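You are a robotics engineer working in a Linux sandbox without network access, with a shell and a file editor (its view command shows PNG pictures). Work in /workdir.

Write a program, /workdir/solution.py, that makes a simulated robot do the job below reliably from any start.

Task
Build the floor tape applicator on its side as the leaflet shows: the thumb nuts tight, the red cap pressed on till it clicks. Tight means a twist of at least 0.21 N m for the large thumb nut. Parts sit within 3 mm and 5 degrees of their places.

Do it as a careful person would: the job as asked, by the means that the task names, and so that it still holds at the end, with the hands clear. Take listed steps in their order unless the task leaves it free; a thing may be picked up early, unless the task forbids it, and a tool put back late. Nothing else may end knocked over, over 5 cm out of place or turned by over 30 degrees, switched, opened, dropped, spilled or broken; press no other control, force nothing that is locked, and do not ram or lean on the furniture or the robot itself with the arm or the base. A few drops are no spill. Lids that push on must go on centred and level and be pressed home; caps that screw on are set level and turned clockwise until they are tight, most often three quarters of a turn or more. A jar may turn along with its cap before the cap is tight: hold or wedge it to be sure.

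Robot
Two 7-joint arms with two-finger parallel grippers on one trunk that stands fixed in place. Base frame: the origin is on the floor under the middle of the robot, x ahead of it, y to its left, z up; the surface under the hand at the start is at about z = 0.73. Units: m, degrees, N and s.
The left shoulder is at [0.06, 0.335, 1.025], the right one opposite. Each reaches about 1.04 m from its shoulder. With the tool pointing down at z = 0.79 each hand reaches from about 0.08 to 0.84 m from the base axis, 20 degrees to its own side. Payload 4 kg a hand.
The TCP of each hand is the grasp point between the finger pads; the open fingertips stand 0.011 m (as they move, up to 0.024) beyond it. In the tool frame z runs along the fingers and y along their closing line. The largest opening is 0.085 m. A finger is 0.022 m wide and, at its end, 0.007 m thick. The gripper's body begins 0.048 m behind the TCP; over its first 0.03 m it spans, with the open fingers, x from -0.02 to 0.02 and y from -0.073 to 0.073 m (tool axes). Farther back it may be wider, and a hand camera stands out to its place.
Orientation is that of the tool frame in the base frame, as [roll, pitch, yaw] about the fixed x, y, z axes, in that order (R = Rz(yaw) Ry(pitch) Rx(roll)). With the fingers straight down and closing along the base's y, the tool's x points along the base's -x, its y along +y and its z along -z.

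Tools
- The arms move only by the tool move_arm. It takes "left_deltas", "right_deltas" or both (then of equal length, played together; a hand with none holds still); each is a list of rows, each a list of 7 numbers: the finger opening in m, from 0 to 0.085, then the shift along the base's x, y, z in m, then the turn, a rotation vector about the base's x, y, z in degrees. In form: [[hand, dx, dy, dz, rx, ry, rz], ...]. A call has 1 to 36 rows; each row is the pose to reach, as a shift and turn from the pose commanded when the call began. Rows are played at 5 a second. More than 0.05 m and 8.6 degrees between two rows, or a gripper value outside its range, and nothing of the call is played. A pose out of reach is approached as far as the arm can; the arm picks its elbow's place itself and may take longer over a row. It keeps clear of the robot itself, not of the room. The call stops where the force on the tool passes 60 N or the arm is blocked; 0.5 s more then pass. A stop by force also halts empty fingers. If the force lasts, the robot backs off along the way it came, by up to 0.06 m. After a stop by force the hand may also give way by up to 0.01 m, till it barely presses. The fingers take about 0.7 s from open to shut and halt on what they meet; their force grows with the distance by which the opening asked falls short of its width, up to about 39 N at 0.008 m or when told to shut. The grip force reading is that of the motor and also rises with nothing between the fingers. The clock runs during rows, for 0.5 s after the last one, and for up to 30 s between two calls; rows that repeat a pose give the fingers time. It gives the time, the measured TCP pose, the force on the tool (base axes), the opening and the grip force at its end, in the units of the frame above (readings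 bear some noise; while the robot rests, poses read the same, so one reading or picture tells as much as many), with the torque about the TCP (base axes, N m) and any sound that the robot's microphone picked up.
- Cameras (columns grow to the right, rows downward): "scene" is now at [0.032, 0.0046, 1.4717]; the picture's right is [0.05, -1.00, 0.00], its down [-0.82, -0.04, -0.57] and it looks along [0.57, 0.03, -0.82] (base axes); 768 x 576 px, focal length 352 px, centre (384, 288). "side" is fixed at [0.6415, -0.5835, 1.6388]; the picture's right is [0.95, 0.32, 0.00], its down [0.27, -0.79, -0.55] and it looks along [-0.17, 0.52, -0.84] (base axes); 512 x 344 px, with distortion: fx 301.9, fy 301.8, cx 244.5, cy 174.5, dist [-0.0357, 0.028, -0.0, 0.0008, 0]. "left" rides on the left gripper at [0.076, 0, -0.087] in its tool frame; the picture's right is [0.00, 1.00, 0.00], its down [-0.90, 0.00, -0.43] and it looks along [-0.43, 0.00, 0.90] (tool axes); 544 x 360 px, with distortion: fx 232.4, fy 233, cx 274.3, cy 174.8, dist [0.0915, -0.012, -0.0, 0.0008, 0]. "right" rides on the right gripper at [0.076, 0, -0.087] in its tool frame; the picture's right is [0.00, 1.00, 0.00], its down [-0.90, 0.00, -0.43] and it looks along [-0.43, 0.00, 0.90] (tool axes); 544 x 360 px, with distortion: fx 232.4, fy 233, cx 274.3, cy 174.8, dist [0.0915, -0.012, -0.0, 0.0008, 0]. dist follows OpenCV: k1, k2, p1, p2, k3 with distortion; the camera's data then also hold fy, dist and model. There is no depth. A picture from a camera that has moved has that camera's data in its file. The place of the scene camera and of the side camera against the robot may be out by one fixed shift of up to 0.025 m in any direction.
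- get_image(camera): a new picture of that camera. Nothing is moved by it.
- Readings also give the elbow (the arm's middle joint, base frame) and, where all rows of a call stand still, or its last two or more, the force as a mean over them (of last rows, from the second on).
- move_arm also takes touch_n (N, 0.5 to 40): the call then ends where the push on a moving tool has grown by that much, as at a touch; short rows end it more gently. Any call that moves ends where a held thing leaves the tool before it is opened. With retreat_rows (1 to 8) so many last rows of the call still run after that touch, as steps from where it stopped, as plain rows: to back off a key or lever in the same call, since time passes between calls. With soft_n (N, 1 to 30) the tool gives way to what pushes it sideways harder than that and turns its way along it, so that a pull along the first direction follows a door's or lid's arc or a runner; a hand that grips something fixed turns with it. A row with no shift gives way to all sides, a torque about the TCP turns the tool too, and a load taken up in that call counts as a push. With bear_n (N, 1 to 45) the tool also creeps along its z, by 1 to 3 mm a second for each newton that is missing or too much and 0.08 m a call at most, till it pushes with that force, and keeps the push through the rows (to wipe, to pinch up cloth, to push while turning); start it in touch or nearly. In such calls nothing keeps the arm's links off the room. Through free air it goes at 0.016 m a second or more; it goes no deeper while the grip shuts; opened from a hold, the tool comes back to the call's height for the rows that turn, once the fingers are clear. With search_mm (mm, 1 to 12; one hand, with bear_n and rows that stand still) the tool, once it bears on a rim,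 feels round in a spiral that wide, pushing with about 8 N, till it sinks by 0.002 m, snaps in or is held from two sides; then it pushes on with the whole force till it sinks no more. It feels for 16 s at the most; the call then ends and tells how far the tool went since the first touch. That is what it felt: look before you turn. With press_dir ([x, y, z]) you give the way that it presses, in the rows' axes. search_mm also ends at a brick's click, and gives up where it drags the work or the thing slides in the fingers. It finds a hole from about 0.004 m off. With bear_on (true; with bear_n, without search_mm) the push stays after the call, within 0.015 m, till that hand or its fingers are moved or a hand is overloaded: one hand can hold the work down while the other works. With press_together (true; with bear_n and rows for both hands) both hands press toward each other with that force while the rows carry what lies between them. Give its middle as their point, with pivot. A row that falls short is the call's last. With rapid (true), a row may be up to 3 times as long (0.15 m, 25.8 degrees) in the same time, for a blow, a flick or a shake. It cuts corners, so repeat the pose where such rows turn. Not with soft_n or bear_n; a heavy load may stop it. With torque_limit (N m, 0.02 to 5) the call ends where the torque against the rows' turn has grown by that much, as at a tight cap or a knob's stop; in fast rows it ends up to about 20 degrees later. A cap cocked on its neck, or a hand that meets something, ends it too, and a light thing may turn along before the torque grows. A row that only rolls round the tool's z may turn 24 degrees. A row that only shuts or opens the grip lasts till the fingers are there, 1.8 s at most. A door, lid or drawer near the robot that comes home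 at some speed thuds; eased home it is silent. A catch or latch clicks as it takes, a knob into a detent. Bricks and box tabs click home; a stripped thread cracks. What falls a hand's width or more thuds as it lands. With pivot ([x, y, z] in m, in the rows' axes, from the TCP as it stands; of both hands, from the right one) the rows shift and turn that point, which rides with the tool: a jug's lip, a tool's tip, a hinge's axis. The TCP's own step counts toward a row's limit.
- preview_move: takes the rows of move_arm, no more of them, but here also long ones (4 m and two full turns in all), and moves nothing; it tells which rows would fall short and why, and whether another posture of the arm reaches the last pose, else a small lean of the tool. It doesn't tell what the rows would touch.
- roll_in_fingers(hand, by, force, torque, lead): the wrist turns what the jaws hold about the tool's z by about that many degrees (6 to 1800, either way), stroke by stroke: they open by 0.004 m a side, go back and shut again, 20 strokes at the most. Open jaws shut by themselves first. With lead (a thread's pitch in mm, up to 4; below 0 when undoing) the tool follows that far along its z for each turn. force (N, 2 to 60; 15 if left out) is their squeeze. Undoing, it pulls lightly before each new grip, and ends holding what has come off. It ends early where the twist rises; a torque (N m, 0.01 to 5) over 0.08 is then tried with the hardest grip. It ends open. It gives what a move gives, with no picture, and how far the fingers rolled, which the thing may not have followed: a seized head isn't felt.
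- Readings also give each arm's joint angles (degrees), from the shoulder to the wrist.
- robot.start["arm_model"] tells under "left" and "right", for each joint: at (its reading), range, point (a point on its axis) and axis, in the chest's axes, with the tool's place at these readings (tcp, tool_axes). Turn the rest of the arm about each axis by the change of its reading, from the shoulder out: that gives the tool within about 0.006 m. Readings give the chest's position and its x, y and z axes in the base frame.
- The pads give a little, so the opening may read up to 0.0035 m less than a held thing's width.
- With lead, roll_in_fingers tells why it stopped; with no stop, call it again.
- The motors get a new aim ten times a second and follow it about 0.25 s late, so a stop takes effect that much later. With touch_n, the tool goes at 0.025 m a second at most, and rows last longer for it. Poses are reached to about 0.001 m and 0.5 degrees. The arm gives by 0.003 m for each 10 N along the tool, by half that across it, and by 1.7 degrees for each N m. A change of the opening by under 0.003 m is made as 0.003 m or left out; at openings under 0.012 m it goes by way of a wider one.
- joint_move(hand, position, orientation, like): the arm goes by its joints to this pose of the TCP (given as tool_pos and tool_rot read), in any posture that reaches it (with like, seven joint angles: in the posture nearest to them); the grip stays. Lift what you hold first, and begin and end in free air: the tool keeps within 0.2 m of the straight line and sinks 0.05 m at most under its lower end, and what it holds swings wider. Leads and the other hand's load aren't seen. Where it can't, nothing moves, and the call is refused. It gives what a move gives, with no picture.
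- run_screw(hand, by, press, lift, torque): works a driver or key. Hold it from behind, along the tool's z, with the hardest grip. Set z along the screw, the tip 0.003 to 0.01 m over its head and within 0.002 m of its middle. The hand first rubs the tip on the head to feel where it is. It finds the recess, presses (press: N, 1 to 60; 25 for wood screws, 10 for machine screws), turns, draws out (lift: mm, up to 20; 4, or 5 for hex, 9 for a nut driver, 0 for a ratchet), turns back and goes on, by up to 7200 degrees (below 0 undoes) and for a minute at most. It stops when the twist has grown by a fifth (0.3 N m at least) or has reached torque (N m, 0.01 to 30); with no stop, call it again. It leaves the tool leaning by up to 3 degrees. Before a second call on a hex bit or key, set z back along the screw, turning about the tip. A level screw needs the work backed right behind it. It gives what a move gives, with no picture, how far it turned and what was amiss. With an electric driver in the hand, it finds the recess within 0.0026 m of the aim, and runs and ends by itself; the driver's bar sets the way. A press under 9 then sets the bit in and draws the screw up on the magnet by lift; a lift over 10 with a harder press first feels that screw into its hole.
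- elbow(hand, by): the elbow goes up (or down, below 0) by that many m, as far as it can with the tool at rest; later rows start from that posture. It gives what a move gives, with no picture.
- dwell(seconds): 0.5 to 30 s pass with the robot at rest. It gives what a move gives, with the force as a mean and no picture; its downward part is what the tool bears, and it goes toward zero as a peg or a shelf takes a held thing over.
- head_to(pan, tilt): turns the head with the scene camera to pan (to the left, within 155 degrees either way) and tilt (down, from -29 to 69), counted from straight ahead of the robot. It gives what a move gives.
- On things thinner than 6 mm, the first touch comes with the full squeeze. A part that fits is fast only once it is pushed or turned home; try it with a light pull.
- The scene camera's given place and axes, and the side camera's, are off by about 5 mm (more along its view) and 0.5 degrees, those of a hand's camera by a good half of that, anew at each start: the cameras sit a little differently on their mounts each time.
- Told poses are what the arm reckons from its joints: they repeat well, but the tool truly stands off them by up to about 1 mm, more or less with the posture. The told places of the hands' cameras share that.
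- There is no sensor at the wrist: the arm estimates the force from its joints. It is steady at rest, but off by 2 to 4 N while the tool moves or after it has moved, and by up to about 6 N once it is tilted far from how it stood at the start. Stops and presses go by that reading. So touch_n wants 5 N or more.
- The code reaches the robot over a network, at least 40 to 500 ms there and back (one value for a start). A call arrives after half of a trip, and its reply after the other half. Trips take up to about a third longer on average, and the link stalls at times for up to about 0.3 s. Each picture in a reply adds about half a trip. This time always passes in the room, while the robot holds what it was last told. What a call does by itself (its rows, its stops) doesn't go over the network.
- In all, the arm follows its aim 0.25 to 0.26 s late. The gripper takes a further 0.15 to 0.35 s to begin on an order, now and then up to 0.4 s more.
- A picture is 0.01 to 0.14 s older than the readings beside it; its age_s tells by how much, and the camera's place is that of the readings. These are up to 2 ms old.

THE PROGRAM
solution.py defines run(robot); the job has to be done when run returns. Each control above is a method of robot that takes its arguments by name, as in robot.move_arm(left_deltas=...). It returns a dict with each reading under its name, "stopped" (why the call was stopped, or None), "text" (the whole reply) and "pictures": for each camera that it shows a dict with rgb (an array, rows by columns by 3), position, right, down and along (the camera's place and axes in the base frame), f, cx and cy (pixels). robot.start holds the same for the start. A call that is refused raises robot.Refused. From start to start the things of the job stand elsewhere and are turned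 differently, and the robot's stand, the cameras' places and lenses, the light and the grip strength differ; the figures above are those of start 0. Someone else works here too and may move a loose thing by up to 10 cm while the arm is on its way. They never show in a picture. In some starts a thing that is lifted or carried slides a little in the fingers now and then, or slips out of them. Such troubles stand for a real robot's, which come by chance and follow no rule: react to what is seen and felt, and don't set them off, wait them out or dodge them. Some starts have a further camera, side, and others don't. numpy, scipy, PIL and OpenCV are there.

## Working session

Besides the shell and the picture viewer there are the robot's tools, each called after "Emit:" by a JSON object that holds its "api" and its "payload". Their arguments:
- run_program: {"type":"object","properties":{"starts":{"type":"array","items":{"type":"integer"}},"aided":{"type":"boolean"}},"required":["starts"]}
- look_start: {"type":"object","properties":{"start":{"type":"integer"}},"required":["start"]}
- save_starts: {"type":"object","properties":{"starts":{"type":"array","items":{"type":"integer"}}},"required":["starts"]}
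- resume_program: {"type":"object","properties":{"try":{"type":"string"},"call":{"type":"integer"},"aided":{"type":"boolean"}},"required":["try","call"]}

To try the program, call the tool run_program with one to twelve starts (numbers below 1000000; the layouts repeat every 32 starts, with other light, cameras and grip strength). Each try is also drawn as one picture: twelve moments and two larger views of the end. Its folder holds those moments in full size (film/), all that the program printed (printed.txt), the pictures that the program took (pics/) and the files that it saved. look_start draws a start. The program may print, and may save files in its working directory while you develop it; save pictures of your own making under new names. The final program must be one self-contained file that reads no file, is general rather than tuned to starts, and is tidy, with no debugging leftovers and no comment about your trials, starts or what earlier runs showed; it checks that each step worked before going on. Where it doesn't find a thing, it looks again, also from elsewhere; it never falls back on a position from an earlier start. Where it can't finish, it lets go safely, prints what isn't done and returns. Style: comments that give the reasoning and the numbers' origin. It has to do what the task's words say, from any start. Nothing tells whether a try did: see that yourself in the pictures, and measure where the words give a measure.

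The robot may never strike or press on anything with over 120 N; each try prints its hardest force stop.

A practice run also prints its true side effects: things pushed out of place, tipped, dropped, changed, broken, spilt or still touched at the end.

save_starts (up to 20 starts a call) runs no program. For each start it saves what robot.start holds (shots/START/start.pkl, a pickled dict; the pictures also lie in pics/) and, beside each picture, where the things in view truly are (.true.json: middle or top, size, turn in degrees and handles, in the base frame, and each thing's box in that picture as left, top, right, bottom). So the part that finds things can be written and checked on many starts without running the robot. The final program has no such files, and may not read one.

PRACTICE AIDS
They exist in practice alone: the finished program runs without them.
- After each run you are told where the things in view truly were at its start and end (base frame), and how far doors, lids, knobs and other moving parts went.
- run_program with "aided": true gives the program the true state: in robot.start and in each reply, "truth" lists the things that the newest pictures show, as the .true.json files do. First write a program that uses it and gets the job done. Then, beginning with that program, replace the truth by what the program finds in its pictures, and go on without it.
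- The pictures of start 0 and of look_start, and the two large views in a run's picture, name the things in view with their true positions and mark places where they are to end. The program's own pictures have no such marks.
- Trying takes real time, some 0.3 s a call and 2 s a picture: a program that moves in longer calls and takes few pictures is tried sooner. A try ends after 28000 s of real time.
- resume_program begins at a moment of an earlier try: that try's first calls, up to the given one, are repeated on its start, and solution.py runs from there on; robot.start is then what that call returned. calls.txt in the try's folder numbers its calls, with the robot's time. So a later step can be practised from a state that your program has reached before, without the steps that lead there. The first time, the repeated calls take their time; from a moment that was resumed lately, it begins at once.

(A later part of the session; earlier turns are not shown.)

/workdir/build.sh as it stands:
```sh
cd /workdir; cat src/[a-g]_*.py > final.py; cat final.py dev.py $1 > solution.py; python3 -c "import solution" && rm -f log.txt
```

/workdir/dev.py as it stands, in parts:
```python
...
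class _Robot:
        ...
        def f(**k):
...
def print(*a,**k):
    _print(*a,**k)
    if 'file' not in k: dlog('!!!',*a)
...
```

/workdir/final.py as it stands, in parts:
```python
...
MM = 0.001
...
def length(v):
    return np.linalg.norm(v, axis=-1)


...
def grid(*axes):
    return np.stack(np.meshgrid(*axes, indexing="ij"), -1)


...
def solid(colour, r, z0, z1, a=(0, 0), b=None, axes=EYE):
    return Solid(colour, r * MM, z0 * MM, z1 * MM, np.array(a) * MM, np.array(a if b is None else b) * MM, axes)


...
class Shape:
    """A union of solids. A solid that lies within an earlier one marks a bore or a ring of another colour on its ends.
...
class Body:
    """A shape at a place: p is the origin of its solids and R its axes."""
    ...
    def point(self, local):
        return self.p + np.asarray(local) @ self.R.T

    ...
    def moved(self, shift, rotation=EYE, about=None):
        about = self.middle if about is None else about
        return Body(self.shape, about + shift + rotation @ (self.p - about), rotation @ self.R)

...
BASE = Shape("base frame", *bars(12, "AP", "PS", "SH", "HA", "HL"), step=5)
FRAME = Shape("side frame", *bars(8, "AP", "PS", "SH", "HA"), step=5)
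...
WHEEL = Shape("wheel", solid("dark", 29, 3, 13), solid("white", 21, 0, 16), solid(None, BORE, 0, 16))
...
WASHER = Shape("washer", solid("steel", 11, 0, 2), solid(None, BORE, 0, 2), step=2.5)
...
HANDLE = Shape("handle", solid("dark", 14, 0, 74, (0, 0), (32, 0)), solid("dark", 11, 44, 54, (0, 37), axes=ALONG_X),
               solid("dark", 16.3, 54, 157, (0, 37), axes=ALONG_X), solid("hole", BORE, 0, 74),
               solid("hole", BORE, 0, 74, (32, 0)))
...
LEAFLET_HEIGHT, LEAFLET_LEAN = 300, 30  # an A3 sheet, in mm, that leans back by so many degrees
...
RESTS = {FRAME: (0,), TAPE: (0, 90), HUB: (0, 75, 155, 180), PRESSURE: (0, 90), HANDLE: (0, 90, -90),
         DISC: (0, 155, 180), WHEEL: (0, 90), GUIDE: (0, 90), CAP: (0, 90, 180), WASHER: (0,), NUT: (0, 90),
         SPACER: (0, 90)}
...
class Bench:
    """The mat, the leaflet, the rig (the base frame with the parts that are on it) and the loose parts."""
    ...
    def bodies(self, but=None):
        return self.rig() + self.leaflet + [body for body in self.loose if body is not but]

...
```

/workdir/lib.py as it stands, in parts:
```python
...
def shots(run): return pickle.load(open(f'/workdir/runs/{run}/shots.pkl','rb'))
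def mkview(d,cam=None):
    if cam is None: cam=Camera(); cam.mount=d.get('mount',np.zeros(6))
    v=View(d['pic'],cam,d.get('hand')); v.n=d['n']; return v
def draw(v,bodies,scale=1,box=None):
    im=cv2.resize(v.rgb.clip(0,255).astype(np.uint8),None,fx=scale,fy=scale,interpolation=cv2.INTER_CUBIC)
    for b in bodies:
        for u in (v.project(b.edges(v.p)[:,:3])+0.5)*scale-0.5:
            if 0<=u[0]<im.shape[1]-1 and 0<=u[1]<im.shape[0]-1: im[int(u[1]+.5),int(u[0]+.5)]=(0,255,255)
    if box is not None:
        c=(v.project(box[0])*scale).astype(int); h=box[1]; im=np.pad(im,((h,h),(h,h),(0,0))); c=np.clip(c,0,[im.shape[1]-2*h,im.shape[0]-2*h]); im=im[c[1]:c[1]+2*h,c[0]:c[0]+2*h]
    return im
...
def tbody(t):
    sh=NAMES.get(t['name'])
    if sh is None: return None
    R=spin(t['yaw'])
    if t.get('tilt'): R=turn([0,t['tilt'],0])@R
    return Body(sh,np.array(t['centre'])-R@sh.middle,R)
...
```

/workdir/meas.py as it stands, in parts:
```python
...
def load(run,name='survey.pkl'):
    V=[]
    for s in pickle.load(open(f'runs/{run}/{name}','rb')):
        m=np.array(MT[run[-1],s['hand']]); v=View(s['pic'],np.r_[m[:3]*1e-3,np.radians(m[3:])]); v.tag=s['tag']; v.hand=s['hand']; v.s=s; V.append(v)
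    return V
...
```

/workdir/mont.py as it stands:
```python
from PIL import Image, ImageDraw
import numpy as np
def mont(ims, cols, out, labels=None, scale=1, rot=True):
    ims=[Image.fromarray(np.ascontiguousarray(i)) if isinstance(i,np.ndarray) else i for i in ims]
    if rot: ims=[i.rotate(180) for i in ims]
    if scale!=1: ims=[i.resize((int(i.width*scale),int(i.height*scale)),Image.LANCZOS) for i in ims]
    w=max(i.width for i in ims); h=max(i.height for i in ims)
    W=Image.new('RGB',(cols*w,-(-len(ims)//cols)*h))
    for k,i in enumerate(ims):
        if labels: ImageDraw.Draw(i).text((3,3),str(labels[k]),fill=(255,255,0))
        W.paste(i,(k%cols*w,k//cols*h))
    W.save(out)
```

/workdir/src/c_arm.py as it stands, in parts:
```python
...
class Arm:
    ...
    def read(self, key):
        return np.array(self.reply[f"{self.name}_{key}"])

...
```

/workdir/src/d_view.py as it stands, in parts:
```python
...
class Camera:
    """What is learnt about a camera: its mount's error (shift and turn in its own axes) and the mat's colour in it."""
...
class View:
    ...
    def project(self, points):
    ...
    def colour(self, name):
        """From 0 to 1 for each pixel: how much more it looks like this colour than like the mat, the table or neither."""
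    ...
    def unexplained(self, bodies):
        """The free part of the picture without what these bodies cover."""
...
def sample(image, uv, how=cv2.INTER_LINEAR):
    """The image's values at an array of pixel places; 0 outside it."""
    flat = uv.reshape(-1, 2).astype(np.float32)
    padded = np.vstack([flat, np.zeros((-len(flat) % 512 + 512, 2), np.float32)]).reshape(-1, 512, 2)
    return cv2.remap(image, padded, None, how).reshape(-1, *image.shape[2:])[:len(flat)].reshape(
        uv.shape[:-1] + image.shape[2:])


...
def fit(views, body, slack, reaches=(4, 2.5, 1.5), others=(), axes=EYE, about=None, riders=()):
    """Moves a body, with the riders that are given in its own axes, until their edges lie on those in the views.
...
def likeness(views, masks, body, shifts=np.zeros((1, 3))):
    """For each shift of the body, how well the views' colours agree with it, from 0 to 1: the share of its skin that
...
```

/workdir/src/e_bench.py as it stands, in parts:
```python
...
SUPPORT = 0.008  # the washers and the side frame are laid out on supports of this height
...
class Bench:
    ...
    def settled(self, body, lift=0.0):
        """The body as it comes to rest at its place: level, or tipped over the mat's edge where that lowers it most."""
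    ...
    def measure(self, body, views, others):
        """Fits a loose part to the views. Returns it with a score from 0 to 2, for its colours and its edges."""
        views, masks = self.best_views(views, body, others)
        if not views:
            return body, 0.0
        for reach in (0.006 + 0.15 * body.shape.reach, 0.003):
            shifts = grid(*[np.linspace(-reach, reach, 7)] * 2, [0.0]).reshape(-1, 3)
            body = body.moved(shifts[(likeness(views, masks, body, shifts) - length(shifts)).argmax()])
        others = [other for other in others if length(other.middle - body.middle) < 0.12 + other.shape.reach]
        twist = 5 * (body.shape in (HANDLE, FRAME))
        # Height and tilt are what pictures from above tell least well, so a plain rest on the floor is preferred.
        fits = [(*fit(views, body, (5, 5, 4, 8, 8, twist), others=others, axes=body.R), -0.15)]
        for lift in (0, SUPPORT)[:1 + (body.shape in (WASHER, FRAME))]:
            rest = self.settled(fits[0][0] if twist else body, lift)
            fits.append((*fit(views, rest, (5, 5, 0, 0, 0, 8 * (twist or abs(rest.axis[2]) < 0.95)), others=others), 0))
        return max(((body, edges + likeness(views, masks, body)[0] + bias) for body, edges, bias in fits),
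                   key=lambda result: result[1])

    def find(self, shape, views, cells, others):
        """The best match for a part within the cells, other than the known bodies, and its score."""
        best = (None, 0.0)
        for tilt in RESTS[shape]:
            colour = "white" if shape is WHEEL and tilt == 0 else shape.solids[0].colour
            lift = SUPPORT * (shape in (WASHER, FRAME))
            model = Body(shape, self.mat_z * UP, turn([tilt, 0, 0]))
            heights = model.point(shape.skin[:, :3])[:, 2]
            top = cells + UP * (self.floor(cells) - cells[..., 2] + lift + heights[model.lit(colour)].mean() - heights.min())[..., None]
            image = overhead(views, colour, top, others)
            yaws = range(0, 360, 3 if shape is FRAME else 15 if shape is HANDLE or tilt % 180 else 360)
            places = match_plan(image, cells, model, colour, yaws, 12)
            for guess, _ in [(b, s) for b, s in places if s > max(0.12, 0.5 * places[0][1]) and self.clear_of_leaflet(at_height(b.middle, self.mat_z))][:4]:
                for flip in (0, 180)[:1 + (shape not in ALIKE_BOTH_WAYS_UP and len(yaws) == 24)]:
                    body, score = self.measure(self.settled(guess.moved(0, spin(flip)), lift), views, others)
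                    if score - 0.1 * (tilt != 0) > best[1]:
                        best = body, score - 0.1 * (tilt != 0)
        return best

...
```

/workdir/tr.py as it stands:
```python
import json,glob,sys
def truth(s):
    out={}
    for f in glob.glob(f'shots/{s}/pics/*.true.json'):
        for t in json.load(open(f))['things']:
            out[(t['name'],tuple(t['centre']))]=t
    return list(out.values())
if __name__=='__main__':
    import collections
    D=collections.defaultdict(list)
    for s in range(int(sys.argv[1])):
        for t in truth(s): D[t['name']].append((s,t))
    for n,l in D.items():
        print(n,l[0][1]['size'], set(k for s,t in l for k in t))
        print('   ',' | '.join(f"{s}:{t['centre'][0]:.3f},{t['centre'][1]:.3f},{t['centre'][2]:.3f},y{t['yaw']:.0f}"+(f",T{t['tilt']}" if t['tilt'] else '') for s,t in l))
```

Emit:
{"api": "resume_program", "payload": {"try": "014_start0", "call": 109, "aided": true}}

```text
start 0: the program crashed; ended at 234 s after 0 calls; force stops 0; side effects: none; picture: runs/017_start0/film.png
truly, at the start (base frame, m): applicator wheel middle [0.72, 0.432, 0.743], turned -86.0 degrees; applicator wheel middle [0.682, 0.314, 0.748], turned -172.0 degrees; axle spacer middle [0.686, 0.247, 0.761], turned -58.0 degrees; pressure roller middle [0.442, -0.18, 0.777], turned 92.0 degrees; guide roller middle [0.381, -0.235, 0.777], turned 75.0 degrees; spool disc middle [0.578, -0.23, 0.75], turned -90.0 degrees; blue court tape roll middle [0.425, -0.363, 0.765], turned -4.0 degrees; spool hub middle [0.625, -0.384, 0.765], turned 79.0 degrees; applicator handle middle [0.573, 0.364, 0.777], turned -90.0 degrees; side frame middle [0.446, 0.345, 0.752], turned -90.0 degrees; steel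 washer middle [0.668, 0.005, 0.749], turned -90.0 degrees; steel washer middle [0.668, -0.05, 0.749], turned -90.0 degrees; steel washer middle [0.668, -0.105, 0.749], turned -90.0 degrees; large thumb nut middle [0.605, 0.039, 0.747], turned 105.0 degrees; large thumb nut middle [0.656, -0.215, 0.747], turned 109.0 degrees; large thumb nut middle [0.668, -0.301, 0.747], turned -90.0 degrees
truly, at the end (base frame, m): applicator wheel middle [0.72, 0.432, 0.743], turned -86.0 degrees; applicator wheel middle [0.438, 0.099, 0.76], turned -155.0 degrees; axle spacer middle [0.686, 0.247, 0.761], turned -58.0 degrees; pressure roller middle [0.442, -0.18, 0.777], turned 92.0 degrees; guide roller middle [0.436, -0.005, 0.789], turned -1.0 degrees; spool disc middle [0.533, 0.006, 0.762], turned -60.0 degrees; blue court tape roll middle [0.425, -0.363, 0.765], turned -4.0 degrees; spool hub middle [0.625, -0.384, 0.765], turned 79.0 degrees; applicator handle middle [0.573, 0.364, 0.777], turned -90.0 degrees; side frame middle [0.446, 0.345, 0.752], turned -90.0 degrees; steel washer middle [0.668, 0.005, 0.749], turned -90.0 degrees; steel washer middle [0.668, -0.05, 0.749], turned -90.0 degrees; steel washer middle [0.668, -0.105, 0.749], turned -90.0 degrees; large thumb nut middle [0.605, 0.039, 0.747], turned 105.0 degrees; large thumb nut middle [0.656, -0.215, 0.747], turned 109.0 degrees; large thumb nut middle [0.668, -0.301, 0.747], turned -90.0 degrees
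Traceback (most recent call last):
  File "solution.py", line 1675, in run
    try: _run(_Robot(robot))
         ~~~~^^^^^^^^^^^^^^^
  File "solution.py", line 1606, in run
    Job(robot).run()
    ~~~~~~~~~~~~~~^^
  File "solution.py", line 1592, in run
    self.do(done, step)
    ~~~~~~~^^^^^^^^^^^^
  File "solution.py", line 1691, in <lambda>
    Job.do=lambda s,n,step:_d2(s,n,step) if n>=_ST['n'] else None
                           ~~~^^^^^^^^^^
  File "solution.py", line 1666, in _ddo
    _do(self,n,step)
    ~~~^^^^^^^^^^^^^
  File "solution.py", line 1572, in do
    self.put_on(step, self.fetch(step, refused))
                      ~~~~~~~~~~^^^^^^^^^^^^^^^
  File "solution.py", line 1269, in fetch
    plan, direct = self.choose(step, refused)
                   ~~~~~~~~~~~^^^^^^^^^^^^^^^
  File "solution.py", line 1643, in g
    t0=_t.process_time(); r=f(self,*a,**k); dlog('   #',name,after(self,a,r),f'({_t.process_time()-t0:.1f}s)'); return r
                                                             ~~~~~^^^^^^^^^^
  File "solution.py", line 1656, in <lambda>
    _wrap(Job,'choose',lambda s,a,r:f"{_desc(r[0].part)} {r[0].arm.name} pitch {r[0].pitch} cost {r[0].cost:.2f} direct {r[1]} "+_truth(r[0].part.shape.name,r[0].part.middle))
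                                                                                                                                 ~~~~~~^^^^^^^^^^^^^^^^^^^^^^^^^^^^^^^^^^^^^^^
  File "solution.py", line 1637, in _truth
    T=[t for t in (_SHOTS[-1]['truth'] or []) if name.split()[-1] in t['name']]
                   ~~~~~~^^^^
IndexError: list index out of range
```

```bash
cd /workdir && cat > ll.sh <<'E'
# ll.sh RUN [from-step to-step] : compact log
awk -v a=${2:-0} -v b=${3:-99} '/^===/{n=$2} n>=a&&n<=b' runs/$1/log.txt | grep -v "\] look" | sed -E 's/ J \[[^]]*\] Ey [-0-9.]+//; s/ \([0-9.]+s\)$//; s/ move / /; s/\[ +/[/g; s/  +/ /g; s/-?180 0 //; s/ax\[0.0, 0.0, 1.0\]//' | cut -c1-190
E
chmod +x ll.sh; ./ll.sh 017_start0 3 5
```

```text
=== 3 tape roll S call 109 t233.7
```

```bash
cd /workdir && sed -i "s/T=\[t for t in (_SHOTS\[-1\]\['truth'\] or \[\])/T=[t for t in (_SHOTS and _SHOTS[-1]['truth'] or [])/" dev.py && ./build.sh res.py
```

```text
(no output)
```

Emit:
{"api": "resume_program", "payload": {"try": "014_start0", "call": 109, "aided": true}}

```text
start 0: the program ran to its end; ended at 594 s after 164 calls; force stops 0; side effects: none; picture: runs/018_start0/film.png
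truly, at the start (base frame, m): applicator wheel middle [0.72, 0.432, 0.743], turned -86.0 degrees; applicator wheel middle [0.682, 0.314, 0.748], turned -172.0 degrees; axle spacer middle [0.686, 0.247, 0.761], turned -58.0 degrees; pressure roller middle [0.442, -0.18, 0.777], turned 92.0 degrees; guide roller middle [0.381, -0.235, 0.777], turned 75.0 degrees; spool disc middle [0.578, -0.23, 0.75], turned -90.0 degrees; blue court tape roll middle [0.425, -0.363, 0.765], turned -4.0 degrees; spool hub middle [0.625, -0.384, 0.765], turned 79.0 degrees; applicator handle middle [0.573, 0.364, 0.777], turned -90.0 degrees; side frame middle [0.446, 0.345, 0.752], turned -90.0 degrees; steel washer middle [0.668, 0.005, 0.749], turned -90.0 degrees; steel washer middle [0.668, -0.05, 0.749], turned -90.0 degrees; steel washer middle [0.668, -0.105, 0.749], turned -90.0 degrees; large thumb nut middle [0.605, 0.039, 0.747], turned 105.0 degrees; large thumb nut middle [0.656, -0.215, 0.747], turned 109.0 degrees; large thumb nut middle [0.668, -0.301, 0.747], turned -90.0 degrees
truly, at the end (base frame, m): applicator wheel middle [0.438, 0.099, 0.818], turned -87.0 degrees; applicator wheel middle [0.438, 0.099, 0.76], turned -155.0 degrees; axle spacer middle [0.438, 0.1, 0.789], turned -54.0 degrees; pressure roller middle [0.442, -0.18, 0.777], turned 92.0 degrees; guide roller middle [0.436, -0.005, 0.789], turned -1.0 degrees; spool disc middle [0.533, 0.006, 0.762], turned -60.0 degrees; blue court tape roll middle [0.533, 0.006, 0.781], turned 27.0 degrees; spool hub middle [0.533, 0.005, 0.801], turned 109.0 degrees; applicator handle middle [0.643, 0.147, 0.756], turned 60.0 degrees; side frame middle [0.446, 0.345, 0.752], turned -90.0 degrees; steel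 washer middle [0.668, 0.005, 0.749], turned -90.0 degrees; steel washer middle [0.668, -0.05, 0.749], turned -90.0 degrees; steel washer middle [0.668, -0.105, 0.749], turned -90.0 degrees; large thumb nut middle [0.605, 0.039, 0.747], turned 105.0 degrees; large thumb nut middle [0.656, -0.215, 0.747], turned 109.0 degrees; large thumb nut middle [0.668, -0.301, 0.747], turned -90.0 degrees
wheel on A: the wheel isn't where it was
handle on H: the handle isn't on its seat
handle on H: there is no room to grip the handle
handle on H: there is no room to grip the handle
handle on H: there is no room to grip the handle
handle on H: there is no room to grip the handle
handle on H: there is no room to grip the handle
handle on H: there is no room to grip the handle
handle on H: there is no room to grip the handle
Stopped: the handle couldn't be put on H. Not done: handle on H, pressure roller on P, side frame on A, washer on A, washer on P, washer on H, red cap on S, thumb nut on A, thumb nut on P, thumb nut on H
```

```bash
cd /workdir && ./ll.sh 018_start0 3 5
```

```text
=== 3 tape roll S call 109 t233.7
 # choose tape roll [424.4 -363.9 765.6]  right pitch 0 cost 0.63 direct True 
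[110] t236.8 l [299.2 380.6 999.6] [-90] F [-0.2 0.7 0.4] Tz -0.1 g 85.2 0.1 
[111] t239.2 r [471.6 -363.2 899.2] [90] F [-1. 1.1 -0.9] Tz 0.17 g 49.9 0.1 
 # choose tape roll [425.1 -363.1 765.6]  right pitch 0 cost 0.44 direct True err [0.1 -0.1 0.6] T0 y-4.0
[113] t242.1 r [469.9 -363.6 827.7] [90] F [-2.4 1.2 -0.4] Tz 0.04 g 31.9 0.1 
[115] t243.9 r [470.9 -363.2 819.1] [90] F [0. 0.3 -0.9] Tz 0.11 g 31.9 0.1 
[116] t245.7 r [471.9 -363.2 805.6] [90] F [-1.3 0.1 -1. ] Tz 0.28 g 31.9 0.1 {'touch_n': 8} 
[117] t247.4 r [471.7 -362.9 806.1] [90] F [-0.1 0.5 -0.7] Tz 0.36 g 19.7 38.4 
[118] t249.1 r [471.5 -362.9 818.2] [90] F [-0.9 -0.4 -4.1] Tz -0.11 g 19.7 39.5 
 # take held [-0. -46. 64.9] ax[0.0, 0.0, -1.0]
[119] t251.4 r [471.4 -363.1 941. ] [90] F [-0.3 -1.4 -4. ] Tz -0.12 g 19.7 38.9 
[120] t254.7 r [573.7 28.3 940. ] [120] F [-1.2 -1. -3.4] Tz 0.07 g 19.7 38.9 
 # measure_held q1.62 [-1.4 -45.2 65.7] ax[-0.002, -0.016, -1.0] err [0.1 -0.1 -0.2] T0 y27.0
 # track [438.3 100.2 740.5] -89.99 q0.84 
[122] t257.4 r [572.7 30. 917.6] [-179 0 120] F [-1.2 0.9 -1.2] Tz -0.18 g 19.7 38.7 
 # measure_held q1.61 [-1.3 -45.5 65.7] ax[-0.003, -0.016, -1.0] err [0.1 -0.8 -0.5] T1 y28.0
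 # track [438.1 100.1 740.4] -89.99 q0.81 
[124] t259.6 r [573.6 29. 914.4] [-179 0 120] F [-0.4 -0.7 -1.7] Tz 0.07 g 19.7 38.7 
[125] t262.7 r [573.2 29.9 904.4] [-179 0 120] F [-1.1 -0.6 -3.4] Tz 0.12 g 19.7 38.6 {'touch_n': 6} 
[126] t266.7 r [573.3 30. 829.4] [-179 0 120] F [2.2 -0.6 -3.4] Tz -0.01 g 19.7 39.0 {'touch_n': 10} 
[127] t268.6 r [573.5 30.3 827.2] [-179 0 120] F [1. 1.4 -3.1] Tz -0.01 g 19.7 38.9 {'touch_n': 6} 
[128] t270.3 r [573.2 29.5 826.4] [-179 0 120] F [1.1 -0.3 -1.8] Tz 0.18 g 27.1 0.1 
[129] t272.3 r [573.3 29.5 899.6] [-179 0 120] F [-0.7 0.1 0.9] Tz 0.11 g 27.1 0.1 
 # track [438. 100.2 740.4] -89.96 q0.91 
 # look_at_seat (array([-0.6, 1.4, -0.3]), 'err [-0.5 -0.1 0. ] T0 y28.0')
=== 4 spacer A call 130 t272.3
 # choose spacer [685.6 247.4 761.6]  left pitch 0 cost 0.43 direct True err [-0.4 0.4 0.6] T0 y-58.0
[131] t277.1 r [299.4 -380.6 999.3] [90] F [-0.4 -1.3 -1.5] Tz 0.15 g 85.2 0.0 
[132] t280.4 l [685.4 246.7 899. ] [-90] F [-0.1 1.6 -1.3] Tz 0.04 g 48.5 0.1 
 # choose spacer [685.8 246.8 761.6]  left pitch 0 cost 0.23 direct True err [-0.2 -0.2 0.6] T0 y-58.0
[134] t283.1 l [685.7 246.8 818.7] [-90] F [-0.7 1.2 0.4] Tz 0.13 g 30.5 0.0 
[136] t285.0 l [685. 246.9 810.5] [-90] F [0.1 0.9 0. ] Tz 0.1 g 30.5 0.1 
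[137] t287.3 l [685.1 246.8 785.4] [-90] F [0.1 0.3 0. ] Tz 0.27 g 30.5 0.1 {'touch_n': 8} 
[138] t289.2 l [685.2 246.8 785.9] [-90] F [-0.2 0.4 0.2] Tz 0.27 g 17.5 39.0 
[139] t291.1 l [685.5 246.8 798.2] [-90] F [0.3 1.2 0.4] Tz -0.12 g 17.5 38.4 
 # take held [0. 0. 45.4] ax[0.0, 0.0, -1.0]
[140] t293.6 l [686. 246.8 921.3] [-90] F [0.1 0.3 0.2] Tz 0.0 g 17.5 38.7 
[141] t296.3 l [437.2 100. 921.4] [-75] F [1.2 -0.8 -0.2] Tz 0.08 g 17.5 39.2 
 # measure_held q1.53 [-0.3 0.2 45.5] ax[0.013, -0.003, -1.0] err [-0.2 -0.8 -0.4] T0 y-44.0
 # track [437.9 99.5 740.5] -90.02 q0.89 
[143] t298.9 l [437.5 99.5 903.7] [-180 -1 -75] F [0.4 1. 0.8] Tz 0.02 g 17.5 38.7 
 # measure_held q1.44 [-0.5 0.4 45.5] ax[0.01, -0.004, -1.0] err [-0.3 -0.3 -0.5] T1 y-44.0
 # track [437.9 99.6 740.5] -90.04 q0.87 
[145] t301.1 l [437.7 99.4 900.3] [-180 -1 -75] F [-0.2 -0.3 0.6] Tz 0.15 g 17.5 38.6 
[146] t304.2 l [437.9 99.5 890.6] [-180 -1 -75] F [-0.2 0.6 0.7] Tz -0.02 g 17.3 39.3 {'touch_n': 6} 
[147] t308.1 l [437.7 99.9 817.4] [-180 -1 -75] F [0.4 0.6 0.4] Tz 0.06 g 16.8 38.5 {'touch_n': 10} 
[148] t310.2 l [438.1 99.6 813.7] [-180 -1 -75] F [0.3 0.2 1.7] Tz 0.21 g 16.8 38.4 {'touch_n': 6} 
[149] t311.8 l [437.9 99.4 811.6] [-180 -1 -75] F [-0.4 1. -0.4] Tz 0.14 g 25.7 0.1 
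[150] t313.7 l [437.8 99.8 900.3] [-180 -1 -75] F [0. 1.5 1.1] Tz 0.04 g 25.7 0.1 
 # track [437.7 99.6 740.6] -89.99 q0.90 
 # look_at_seat (array([-0.2, 0.1, 0.1]), 'err [-0.2 -0.2 0.7] T0 y-54.0')
=== 5 spool hub S call 151 t313.7
 # choose spool hub [625.8 -384.6 765.1] ax[0.0, -0.0, 1.0] right pitch 0 cost 0.44 direct True err [0.8 -0.6 0.1] T0 y79.0
[152] t317.6 l [299.5 380.1 999.8] [-90] F [-0.5 0.8 0. ] Tz -0.01 g 85.2 0.1 
[153] t320.5 r [626.2 -385.1 898.6] [89] F [-0.6 -0.2 -0.4] Tz 0.3 g 52.3 0.1 
 # choose spool hub [625.3 -384. 765.1] ax[0.0, -0.0, 1.0] right pitch 0 cost 0.24 direct True err [0.3 -0. 0.1] T0 y79.0
[155] t323.5 r [624.6 -383.9 826.3] [89] F [-0.3 -0.2 1.3] Tz 0.27 g 34.3 0.0 
[157] t325.4 r [623.7 -384.1 818.6] [89] F [-0.5 2.5 0.8] Tz 0.31 g 34.3 0.0 
[158] t327.3 r [626.3 -384. 801.2] [89] F [0.2 0.8 0.9] Tz 0.17 g 34.3 0.1 {'touch_n': 8} 
[159] t329.2 r [626. -384.7 800.8] [89] F [-1.5 0.2 0.1] Tz 0.04 g 23.5 38.9 
[160] t330.9 r [626.1 -383.7 813.4] [89] F [0.1 0.1 -1.4] Tz 0.21 g 23.5 38.9 
 # take held [0.2 -0.1 60.3] ax[-0.003, 0.002, -1.0]
[161] t333.2 r [626.1 -383.8 935.5] [89] F [-0.4 0.4 -2.5] Tz 0.2 g 23.5 38.8 
[162] t336.4 r [532.6 5. 934.9] [120] F [-1.4 -0.5 -1.1] Tz 0.19 g 23.5 38.8 
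 # measure_held q1.65 [0.2 -0.3 61.4] ax[0.001, 0.007, -1.0] err [0.6 -0.3 -1. ] T0 y110.0
 # track [438.5 100. 740.4] -89.94 q0.89 
[164] t339.2 r [534.2 4.8 913.3] [120] F [-0.1 1. -0.4] Tz 0.2 g 23.5 38.7 
 # measure_held q1.83 [0.1 -0.1 61.3] ax[0.002, 0.009, -1.0] err [-0.2 -0.9 -1. ] T0 y109.0
 # track [438.1 99.9 740.4] -89.93 q0.85 
[166] t341.3 r [533.4 4.2 911.2] [120] F [-0.5 1.2 -1.4] Tz 0.04 g 23.5 39.2 
[167] t344.5 r [533.5 4.1 900.3] [120] F [-0.4 0.4 -0.5] Tz 0.19 g 23.5 39.2 {'touch_n': 6} 
[168] t347.8 r [534.1 4.3 841.4] [120] F [-0.6 1.3 1.3] Tz 0.07 g 23.5 38.5 {'touch_n': 10} 
[169] t349.9 r [534.1 4.3 837. ] [120] F [-0.6 0. 0.5] Tz 0.12 g 23.5 39.2 {'touch_n': 6} 
[170] t351.5 r [534.1 4.3 835.5] [120] F [0.1 -0.2 1.8] Tz 0.18 g 30.7 0.0 
[171] t353.4 r [533.5 4.2 900.8] [120] F [-0.3 1.1 0.6] Tz 0.17 g 30.7 0.2 
 # track [438.2 100.2 740.4] -89.96 q0.84 
 # look_at_seat (array([0.2, 0.4, -0.7]), 'err [-0.3 0.1 -0.8] T0 y109.0')
```

```bash
cd /workdir && ./ll.sh 018_start0 6 7 | head -62
```

```text
=== 6 wheel A call 172 t353.4
 # choose wheel [721. 432.9 741.8] ax[0.14, 0.0, 0.99] left pitch -12 cost 0.84 direct True err [1. 0.9 -1.2] T12 y-86.0
[173] t357.9 r [299.6 -380.2 1000.4] [90] F [0.6 -0.1 -1. ] Tz 0.01 g 85.2 0.0 
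[174] t361.8 l [720.3 432.3 900.8] [180 -4 0] F [-0.1 -0.2 1.2] Tz -0.07 g 85.2 0.1 
 # choose wheel [720.1 431.8 741.8] ax[0.14, -0.0, 0.99] left pitch -12 cost 0.58 direct True err [0.1 -0.2 -1.2] T12 y-86.0
[176] t364.8 l [719.1 432.2 784.8] [180 -4 0] F [1. -0.1 -0.6] Tz 0.08 g 70.3 0.0 
!!! wheel on A: the wheel isn't where it was
[178] t367.7 l [718.8 432. 901. ] [180 -4 0] F [0.7 0. 1.1] Tz -0.04 g 70.3 0.1 
 # choose wheel [719.7 432.2 742.7] ax[0.19, 0.01, 0.98] left pitch -12 cost 0.58 direct True err [-0.3 0.2 -0.3] T12 y-86.0
[179] t369.4 l [719.9 431.7 899.9] [180 -1 2] F [0.1 -0.8 1.8] Tz 0.17 g 85.2 0.0 
 # choose wheel [720. 431.7 741.8] ax[0.14, -0.0, 0.99] left pitch -12 cost 0.58 direct True err [0. -0.3 -1.2] T12 y-86.0
[181] t372.4 l [719.3 431.3 783.9] [-180 -4 0] F [1.3 0. -0.9] Tz -0.04 g 70.3 0.1 
[183] t374.3 l [719.9 431.8 778.7] [-179 -2 0] F [0.2 -0.5 -0.2] Tz 0.02 g 70.3 0.0 
[184] t376.4 l [719.7 431. 757. ] [-179 -2 0] F [0.2 -0.1 1.5] Tz 0.03 g 70.3 0.2 {'touch_n': 8} 
[185] t378.7 l [719.7 431. 757.2] [-179 -2 0] F [-0.1 -0.2 1.5] Tz 0.01 g 58.1 39.3 
[186] t380.4 l [719.3 430.9 768.5] [-179 -2 0] F [0.5 1.3 0.4] Tz 0.05 g 58.1 38.4 
 # take held [-1.7 0. 21.3] ax[0.208, 0.0, -0.978]
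[187] t382.7 l [719.6 431.5 901.4] [-179 -2 0] F [0.2 -0.2 -0.3] Tz 0.03 g 58.1 38.9 
[188] t386.1 l [435.1 99.7 901.1] [-180 -12 0] F [1.2 1. -0.9] Tz 0.03 g 58.1 38.9 
 # measure_held q1.20 [-2.4 0.4 21.7] ax[0.228, -0.005, -0.974] err [-0.2 -0.1 -0. ] T2 y-87.0
 # track [438. 99.6 740.8] -89.98 q0.76 
[190] t388.8 l [435.4 99.2 880. ] [-180 -13 0] F [0.2 0.2 0.5] Tz 0.1 g 58.1 38.6 
 # measure_held q1.31 [-2.3 0.7 21.8] ax[0.229, -0.011, -0.973] err [0. 0.3 -0.4] T1 y-87.0
 # track [437.8 99.5 740.8] -89.97 q0.71 
[192] t391.0 l [434.5 99.9 877.7] [-179 -13 0] F [0.3 0.6 0.3] Tz 0.1 g 58.1 38.8 
[193] t394.1 l [434.8 99.2 867.5] [-179 -13 0] F [0.8 0.1 -0.3] Tz 0.1 g 58.1 38.6 {'touch_n': 6} 
[194] t396.4 l [435.4 99.4 836.5] [-179 -13 0] F [-0.6 0.3 0.6] Tz 0.05 g 58.1 38.3 {'touch_n': 10} 
[195] t398.6 l [435.1 99.4 831.5] [-179 -13 0] F [-0.6 0.4 2.2] Tz 0.04 g 58.1 38.3 {'touch_n': 6} 
[196] t400.3 l [435.1 99.3 830.3] [-179 -13 0] F [0.1 0.2 0.3] Tz 0.14 g 66.7 0.1 
[197] t402.2 l [435.2 99.6 902.4] [-179 -14 0] F [0.2 1.4 0.2] Tz 0.14 g 66.7 0.1 
 # track [437.6 99.6 740.7] -89.97 q0.78 
 # look_at_seat (array([0.2, -0. , -1.4]), 'err [-0.4 0.3 -0.7] T0 y-87.0')
=== 7 handle H call 198 t402.2
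 # choose handle [568.8 362.8 777.6] ax[-0.0, -0.0, 1.0] left pitch 0 cost 0.40 direct True err [-4.2 -1.2 0.6] T0 y-90.0
[199] t406.9 l [571.6 409.5 901.5] [86] F [0.3 -1. -1.1] Tz 0.09 g 57.6 0.1 
[200] t409.7 l elbo [571.6 409.1 901.8] [86] F [0.6 0.2 -1.8] Tz -0.03 g 57.6 0.1 {'by': 0.3} 
 # choose handle [575.3 384.1 777.6]  left pitch 0 cost 0.40 direct True err [2.3 20.1 0.6] T0 y-90.0
[202] t411.6 l [577.9 429.9 899.9] [87] F [-0.3 -0.6 2.4] Tz 0.0 g 58.1 0.0 
 # choose handle [575.6 386.8 776. ] ax[-0.07, -0.01, 1.0] left pitch 0 cost 0.55 direct True err [2.6 22.8 -1. ] T0 y-90.0
[204] t414.2 l [575.2 433.3 851.5] [176 0 87] F [1.5 0.7 0.6] Tz -0.15 g 39.6 0.1 
[206] t416.1 l [573.1 439.2 840.8] [174 0 88] F [1.9 1.1 1.1] Tz -0.07 g 39.6 0.0 
[207] t418.6 l [573.5 439.6 808.6] [174 0 88] F [-0.9 0.5 -0.7] Tz 0.08 g 39.6 0.0 {'touch_n': 8} 
[208] t420.6 l [572.8 440.1 809.6] [174 0 88] F [-2.2 1.2 1.8] Tz -0.17 g 28.1 39.3 
[209] t422.4 l [573.3 439.9 821.2] [173 0 88] F [-0.3 0.4 -0.5] Tz 0.09 g 28.1 39.0 
 # take held [25. 0. 72.9] ax[0.0, -0.0, -1.0]
[210] t424.7 l [573.3 439.2 950.3] [173 0 88] F [-0.4 0.7 -1.8] Tz 0.01 g 28.1 38.7 
[211] t428.6 l [564.7 282.6 949.3] [-179 -3 -24] F [0.4 0.7 -0.7] Tz -0.08 g 28.1 39.0 
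[212] t432.6 l [555.7 126.4 949.5] [-135] F [0. 1.5 -1. ] Tz -0.1 g 28.1 38.7 
[213] t435.2 l elbo [555.8 126.8 949.7] [-135] F [0.5 1.6 -1.4] Tz 0.06 g 28.1 39.1 {'by': 0.3} 
 # measure_held q0.95 [23.5 0.7 73.5] ax[0.024, -0.004, -1.0] err [-20.1 -19.6 -0.2] T3 y45.0
 # track [437.6 99.7 740.4] -89.73 q0.85 
[215] t437.8 l [554.9 127.7 930.6] [180 -1 -135] F [0.5 0.1 -1.7] Tz 0.13 g 28.1 38.8 
 # measure_held q1.03 [22.5 0.8 73.7] ax[0.035, -0.0, -0.999] err [-19.8 -19.4 2. ] T4 y45.0
 # track [437.8 99.6 740.4] -89.73 q0.83 
[217] t440.0 l [555.6 127.5 927.9] [180 -2 -135] F [-0.1 0.8 -0.9] Tz 0.16 g 28.1 39.2 
[218] t443.1 l [555.5 127.3 918.4] [180 -2 -135] F [-1. -1.1 0.3] Tz -0.01 g 28.1 38.5 {'touch_n': 6} 
[219] t447.7 l [556.2 127.6 840.9] [180 -2 -135] F [-1. 0.2 1.8] Tz 0.07 g 28.1 39.0 {'touch_n': 10} stopped in row 18 (left hand): the force on the tool changed by as muc 
[220] t449.5 l [556.2 127.8 841. ] [-180 -2 -135] F [-0.5 -0.2 0.3] Tz 0.04 g 36.5 0.1 
[221] t451.2 l [556. 127.8 900.8] [-180 -2 -134] F [-0.1 -1.1 0.8] Tz -0.05 g 36.5 0.0 
 # track [437.7 99.6 740.3] -89.91 q0.82 
 # look_at_seat None
!!! handle on H: the handle isn't on its seat
```

```bash
cd /workdir && cat > t26.py <<'E'
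from lib import *
S={d['n']:d for d in shots('018_start0')}
ims=[]
for n in (201,205,214,222):
    d=S[n]; v=mkview(d); B=[tbody(t) for t in d['truth'] if 'handle' in t['name']]
    print([ (t['centre'],t['yaw'],t['tilt'],t['size']) for t in d['truth'] if 'handle' in t['name']])
    ims.append(draw(v,B,1.5))
mont(ims,2,'v/a.png')
E
OMP_NUM_THREADS=1 python3 t26.py
```

```text
[([0.573, 0.364, 0.777], -90.0, 0, [0.171, 0.034, 0.074])]
[([0.573, 0.364, 0.777], -90.0, 0, [0.171, 0.034, 0.074])]
[([0.609, 0.18, 0.915], 45.0, 3, [0.171, 0.034, 0.074])]
[([0.643, 0.147, 0.756], 60.0, 90, [0.171, 0.034, 0.074])]
```

View /workdir/v/a.png

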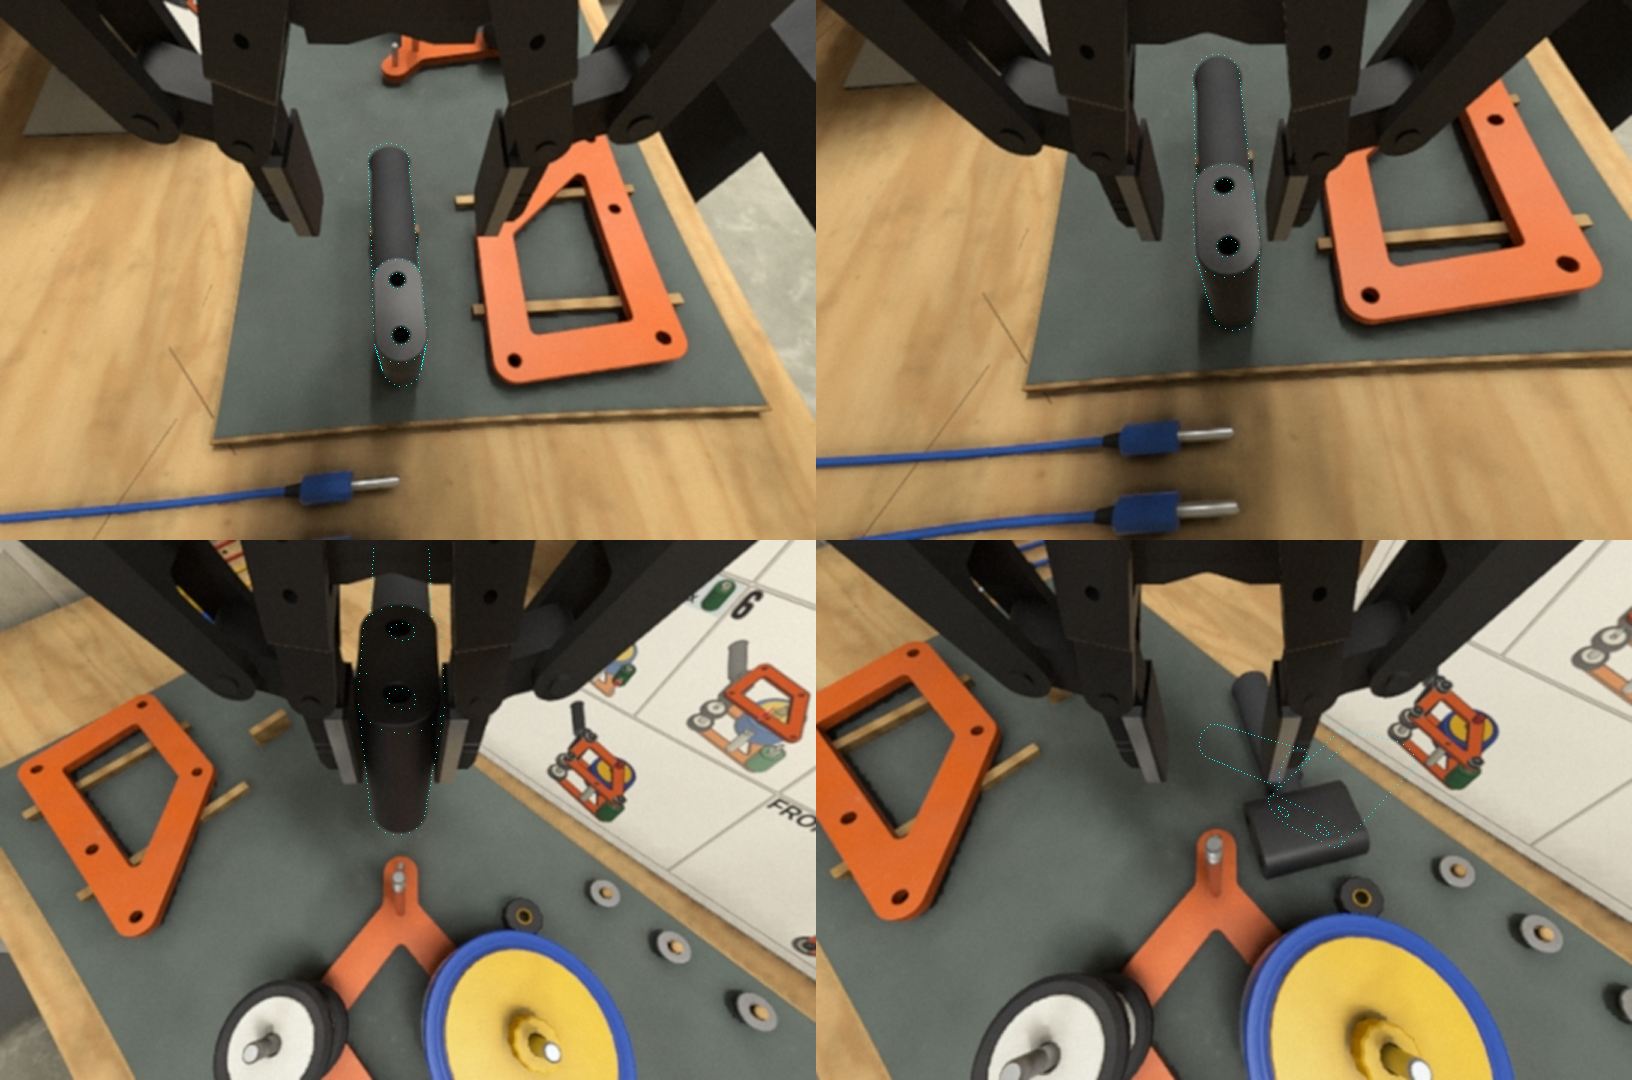

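```bash
cd /workdir && cat > rl.py <<'E'
from lib import *
def restore(run,n):
    S=pickle.load(open(f'runs/{run}/state.pkl','rb')); st=[s for s in S.values() if s['n']==n][0]
    SH={s.name:s for s in (BASE,*RESTS)}; un=lambda t: Body(SH[t[0]],t[1],t[2])
    b=Bench(un(st['base'])); b.mat_z=st['mat_z']; b.mounted=[un(t) for t in st['mounted']]; b.loose=[un(t) for t in st['loose']]
    b.mat,b.table=st['geo'][:2]; b.bare=[s['geo'][2] for s in S.values() if s['geo'][2] is not None][0]
    b.leaflet=[Body(Shape("leaflet", solid(None, 1, 0, LEAFLET_HEIGHT, (0, -h*1e3), (0, h*1e3)), step=10),p,R) for h,p,R in st['leaf']]
    cams={}
    for h,c in zip(('left','right'),st['cams']): cams[h]=Camera(); cams[h].mount,cams[h].mat=c[:2]
    D={d['n']:d for d in shots(run)}
    return b,(lambda k:(mkview(D[k],cams[D[k]['cam']]))),D
def tb(d,name): return [tbody(t) for t in d['truth'] if name in t['name']]
E
cat > t26.py <<'E'
from rl import *
b,V,D=restore('018_start0',7)
ims=[]
for n in (201,205):
    v=V(n); T=tb(D[n],'handle')[0]; oth=[o for o in b.bodies() if o.shape is not HANDLE]; m=v.unexplained(oth)
    sh=np.array([[0,y,0] for y in np.arange(-20,31,5)])*MM
    print(likeness([v],[m],T,sh)); print([round(fit([v],T.moved(s),(5,5,0,0,0,8))[1],2) for s in sh])
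    ims+= [np.dstack([v.colour('dark')*255,v.colour('hole')*255,m*100]).astype(np.uint8)]
    top=T.point([0.016,0,0.074]); print(sample(v.tint,v.project(top[None]))-v.camera.mat, sample(v.tint,v.project(T.point([[0.1,0,0.053]])))-v.camera.mat)
mont(ims,2,'v/a.png')
E
OMP_NUM_THREADS=1 python3 t26.py
```

```text
[0.49 0.52 0.56 0.77 0.79 0.64 0.59 0.66 0.66 0.66 0.69]
[np.float64(0.39), np.float64(0.36), np.float64(0.33), np.float64(0.63), np.float64(0.65), np.float64(0.48), np.float64(0.35), np.float64(0.32), np.float64(0.25), np.float64(0.3), np.float64(0.37)]
[[0.16 0.07 0.05]] [[-0.21  0.05  0.08]]
[0.42 0.55 0.62 0.81 0.82 0.63 0.69 0.71 0.72 0.75 0.75]
[np.float64(0.35), np.float64(0.37), np.float64(0.37), np.float64(0.74), np.float64(0.71), np.float64(0.42), np.float64(0.3), np.float64(0.31), np.float64(0.32), np.float64(0.31), np.float64(0.3)]
[[-0.06  0.08  0.05]] [[-0.25  0.04  0.07]]
```

View /workdir/v/a.png

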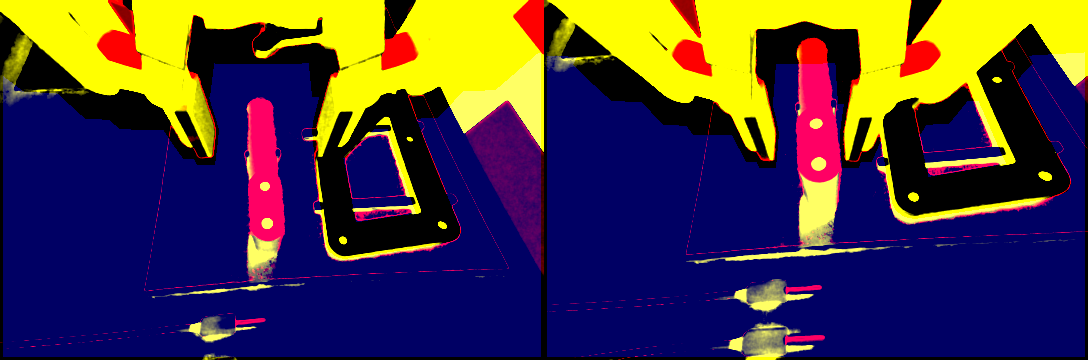

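```bash
cd /workdir && python3 - <<'E'
from tr import truth
for s in range(16):
    print(s,[(t['name'].split()[-1],t['tilt'],t['centre']) for t in truth(s) if t.get('tilt',0)>3 or ('handle' in t['name'] and abs(t['centre'][2]-0.777)>0.002) or ('side' in t['name'] and abs(t['centre'][2]-0.752)>0.001) or ('washer' in t['name'] and abs(t['centre'][2]-0.749)>0.001)])
E
cat tr.py
```

```text
0 [('wheel', 12, [0.72, 0.432, 0.743])]
1 []
2 []
3 [('wheel', 15, [0.763, 0.321, 0.745]), ('wheel', 21, [0.754, 0.205, 0.747])]
4 []
5 [('wheel', 11, [0.774, 0.284, 0.743])]
6 [('spacer', 90, [0.772, 0.203, 0.738]), ('nut', 36, [0.755, -0.349, 0.744])]
7 [('wheel', 15, [0.762, 0.416, 0.745]), ('wheel', 13, [0.769, 0.301, 0.744])]
8 []
9 []
10 [('wheel', 14, [0.715, 0.325, 0.744]), ('wheel', 11, [0.726, 0.208, 0.743]), ('nut', 26, [0.709, -0.382, 0.743])]
11 []
12 []
13 []
14 [('wheel', 16, [0.711, 0.286, 0.745]), ('handle', 5, [0.553, 0.4, 0.764])]
15 []
import json,glob,sys
def truth(s):
    out={}
    for f in glob.glob(f'shots/{s}/pics/*.true.json'):
        for t in json.load(open(f))['things']:
            out[(t['name'],tuple(t['centre']))]=t
    return list(out.values())
if __name__=='__main__':
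    import collections
    D=collections.defaultdict(list)
    for s in range(int(sys.argv[1])):
        for t in truth(s): D[t['name']].append((s,t))
    for n,l in D.items():
        print(n,l[0][1]['size'], set(k for s,t in l for k in t))
        print('   ',' | '.join(f"{s}:{t['centre'][0]:.3f},{t['centre'][1]:.3f},{t['centre'][2]:.3f},y{t['yaw']:.0f}"+(f",T{t['tilt']}" if t['tilt'] else '') for s,t in l))
```

```bash
cd /workdir && python3 - <<'E'
p='src/e_bench.py'; s=open(p).read()
a=s.index("        for reach in (0.006 + 0.15 * body.shape.reach, 0.003):")
b=s.index("    def find(self, shape, views")
s=s[:a]+'''        # Shadows beside a dark part can look more like it than a slightly missed guess, so several guesses are tried.
        steps = np.arange(-1, 1.01, 1 / round(2.4 + 60 * body.shape.reach)) * (0.006 + 0.15 * body.shape.reach)
        shifts = grid(steps, steps, [0.0]).reshape(-1, 3)
        scores = (likeness(views, masks, body, shifts) - length(shifts)).reshape(len(steps), -1)
        peaks = np.flatnonzero((scores == ndimage.maximum_filter(scores, 3)) & (scores > scores.max() - 0.12))
        guesses = list(shifts[peaks[np.argsort(-scores.flat[peaks])[:2]]])
        guesses += [np.zeros(3)] * int(length(np.array(guesses)).min() > 0.002)
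        others = [other for other in others if length(other.middle - body.middle) < 0.12 + other.shape.reach]
        twist = 5 * (body.shape in (HANDLE, FRAME))
        fits = []
        for guess in map(body.moved, guesses):
            # Height and tilt are what pictures from above tell least well, so a plain rest on the floor is preferred.
            free, edges = fit(views, guess, (5, 5, 4, 8, 8, twist), others=others, axes=guess.R)
            fits.append((free, edges - 0.15))
            for lift in (0, SUPPORT)[:1 + (body.shape in (WASHER, FRAME))]:
                rest = self.settled(free if twist else guess, lift)
                fits.append(fit(views, rest, (5, 5, 0, 0, 0, 8 * (twist or abs(rest.axis[2]) < 0.95)), others=others))
        return max(((body, edges + likeness(views, masks, body)[0]) for body, edges in fits), key=lambda f: f[1])

'''+s[b:]
open(p,'w').write(s)
E
cat > t26.py <<'E'
from rl import *
for step,ns,sh,nm in ((7,(201,203,205),HANDLE,'handle'),(6,(175,177,180,182),WHEEL,'wheel')):
    b,V,D=restore('018_start0',step)
    for n in ns:
        v=V(n); P=min([o for o in b.loose if o.shape is sh],key=lambda o:-o.p[1]); T=[t for t in D[n]['truth'] if nm in t['name']]
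        t=time.time(); r,q=b.measure(P,[v],b.bodies(but=P)); T=min(T,key=lambda t:length(r.middle-t['centre']))
        print(n,(r.middle-T['centre'])*1e3,r.axis,round(q,2),round(time.time()-t,2))
E
OMP_NUM_THREADS=1 python3 t26.py; cat t17.py
```

```text
201 [-0.35 -1.25 -3.19] [-0.   -0.01  1.  ] 1.43 0.14
203 [-0.34 -1.6  -2.97] [-0.01 -0.01  1.  ] 1.49 0.14
205 [-0.83 -0.7   0.62] [ 0. -0.  1.] 1.51 0.14
175 [ 0.1  -0.2  -1.23] [ 0.14 -0.    0.99] 1.91 0.08
177 [-0.3   0.17 -0.35] [0.19 0.01 0.98] 1.07 0.07
180 [ 0.04 -0.26 -1.23] [ 0.14 -0.    0.99] 1.85 0.07
182 [-0.27  0.03 -0.08] [ 0.19 -0.01  0.98] 1.04 0.07
from lib import *
import sys
ORDER=[FRAME,TAPE,HUB,PRESSURE,HANDLE,DISC,WHEEL,WHEEL,GUIDE,CAP,WASHER,WASHER,WASHER,NUT,NUT,NUT,SPACER]
for s in map(int,sys.argv[1:]):
    V=survey_views(s); B=tbodies(s); t0=time.time()
    base=calibrate(V['left'][0].camera,V['left'][:5],B[-1])[0]
    be=Bench(base)
    for h in V: be.learn_mat_colour(V[h][:5])
    views=sum(V.values(),[]); be.map_table(views)
    c,ax,half=be.mat; print();print(s,end='');(s,'mat',(c-at_height(base.p,0))*1e3,round(heading(ax[:,0]),1),half*2e3,'leaflet',[((l.p-base.p)*1e3,round(heading(l.R[:,0]),1),l.shape.solids[0].b[1]*2e3) for l in be.leaflet],'table',be.table[2]*2e3,round(time.time()-t0,1))
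    for sh in ORDER if len(V)>1 else [FRAME,PRESSURE,HANDLE,DISC,WHEEL,WHEEL,WASHER,WASHER,WASHER,NUT,SPACER]:
        t0=time.time(); b,sc=be.find(sh,views,be.whole_table(),be.bodies())
        tb=sorted([t for t in B if t.shape is sh],key=lambda t:length(t.middle-b.middle)) if b else []
        if b and sc>0.8: be.loose.append(b)
        if tb and length(b.middle-tb[0].middle)<0.004 and abs(np.sin(np.radians(angle_between(b.axis,tb[0].axis))))<0.1: print(f' {sh.name[-5:]} {sc:.2f}/{time.time()-t0:.0f}s',end=''); continue
        print(f'\n  {sh.name:16s}{sc:.2f}',b and (b.middle*1e3).round(0),b and f'tilt {angle_between(b.axis,UP):.0f}',tb and (((b.middle-tb[0].middle)*1e3).round(1),round(angle_between(tb[0].axis,UP))),f'{time.time()-t0:.1f}s')
```

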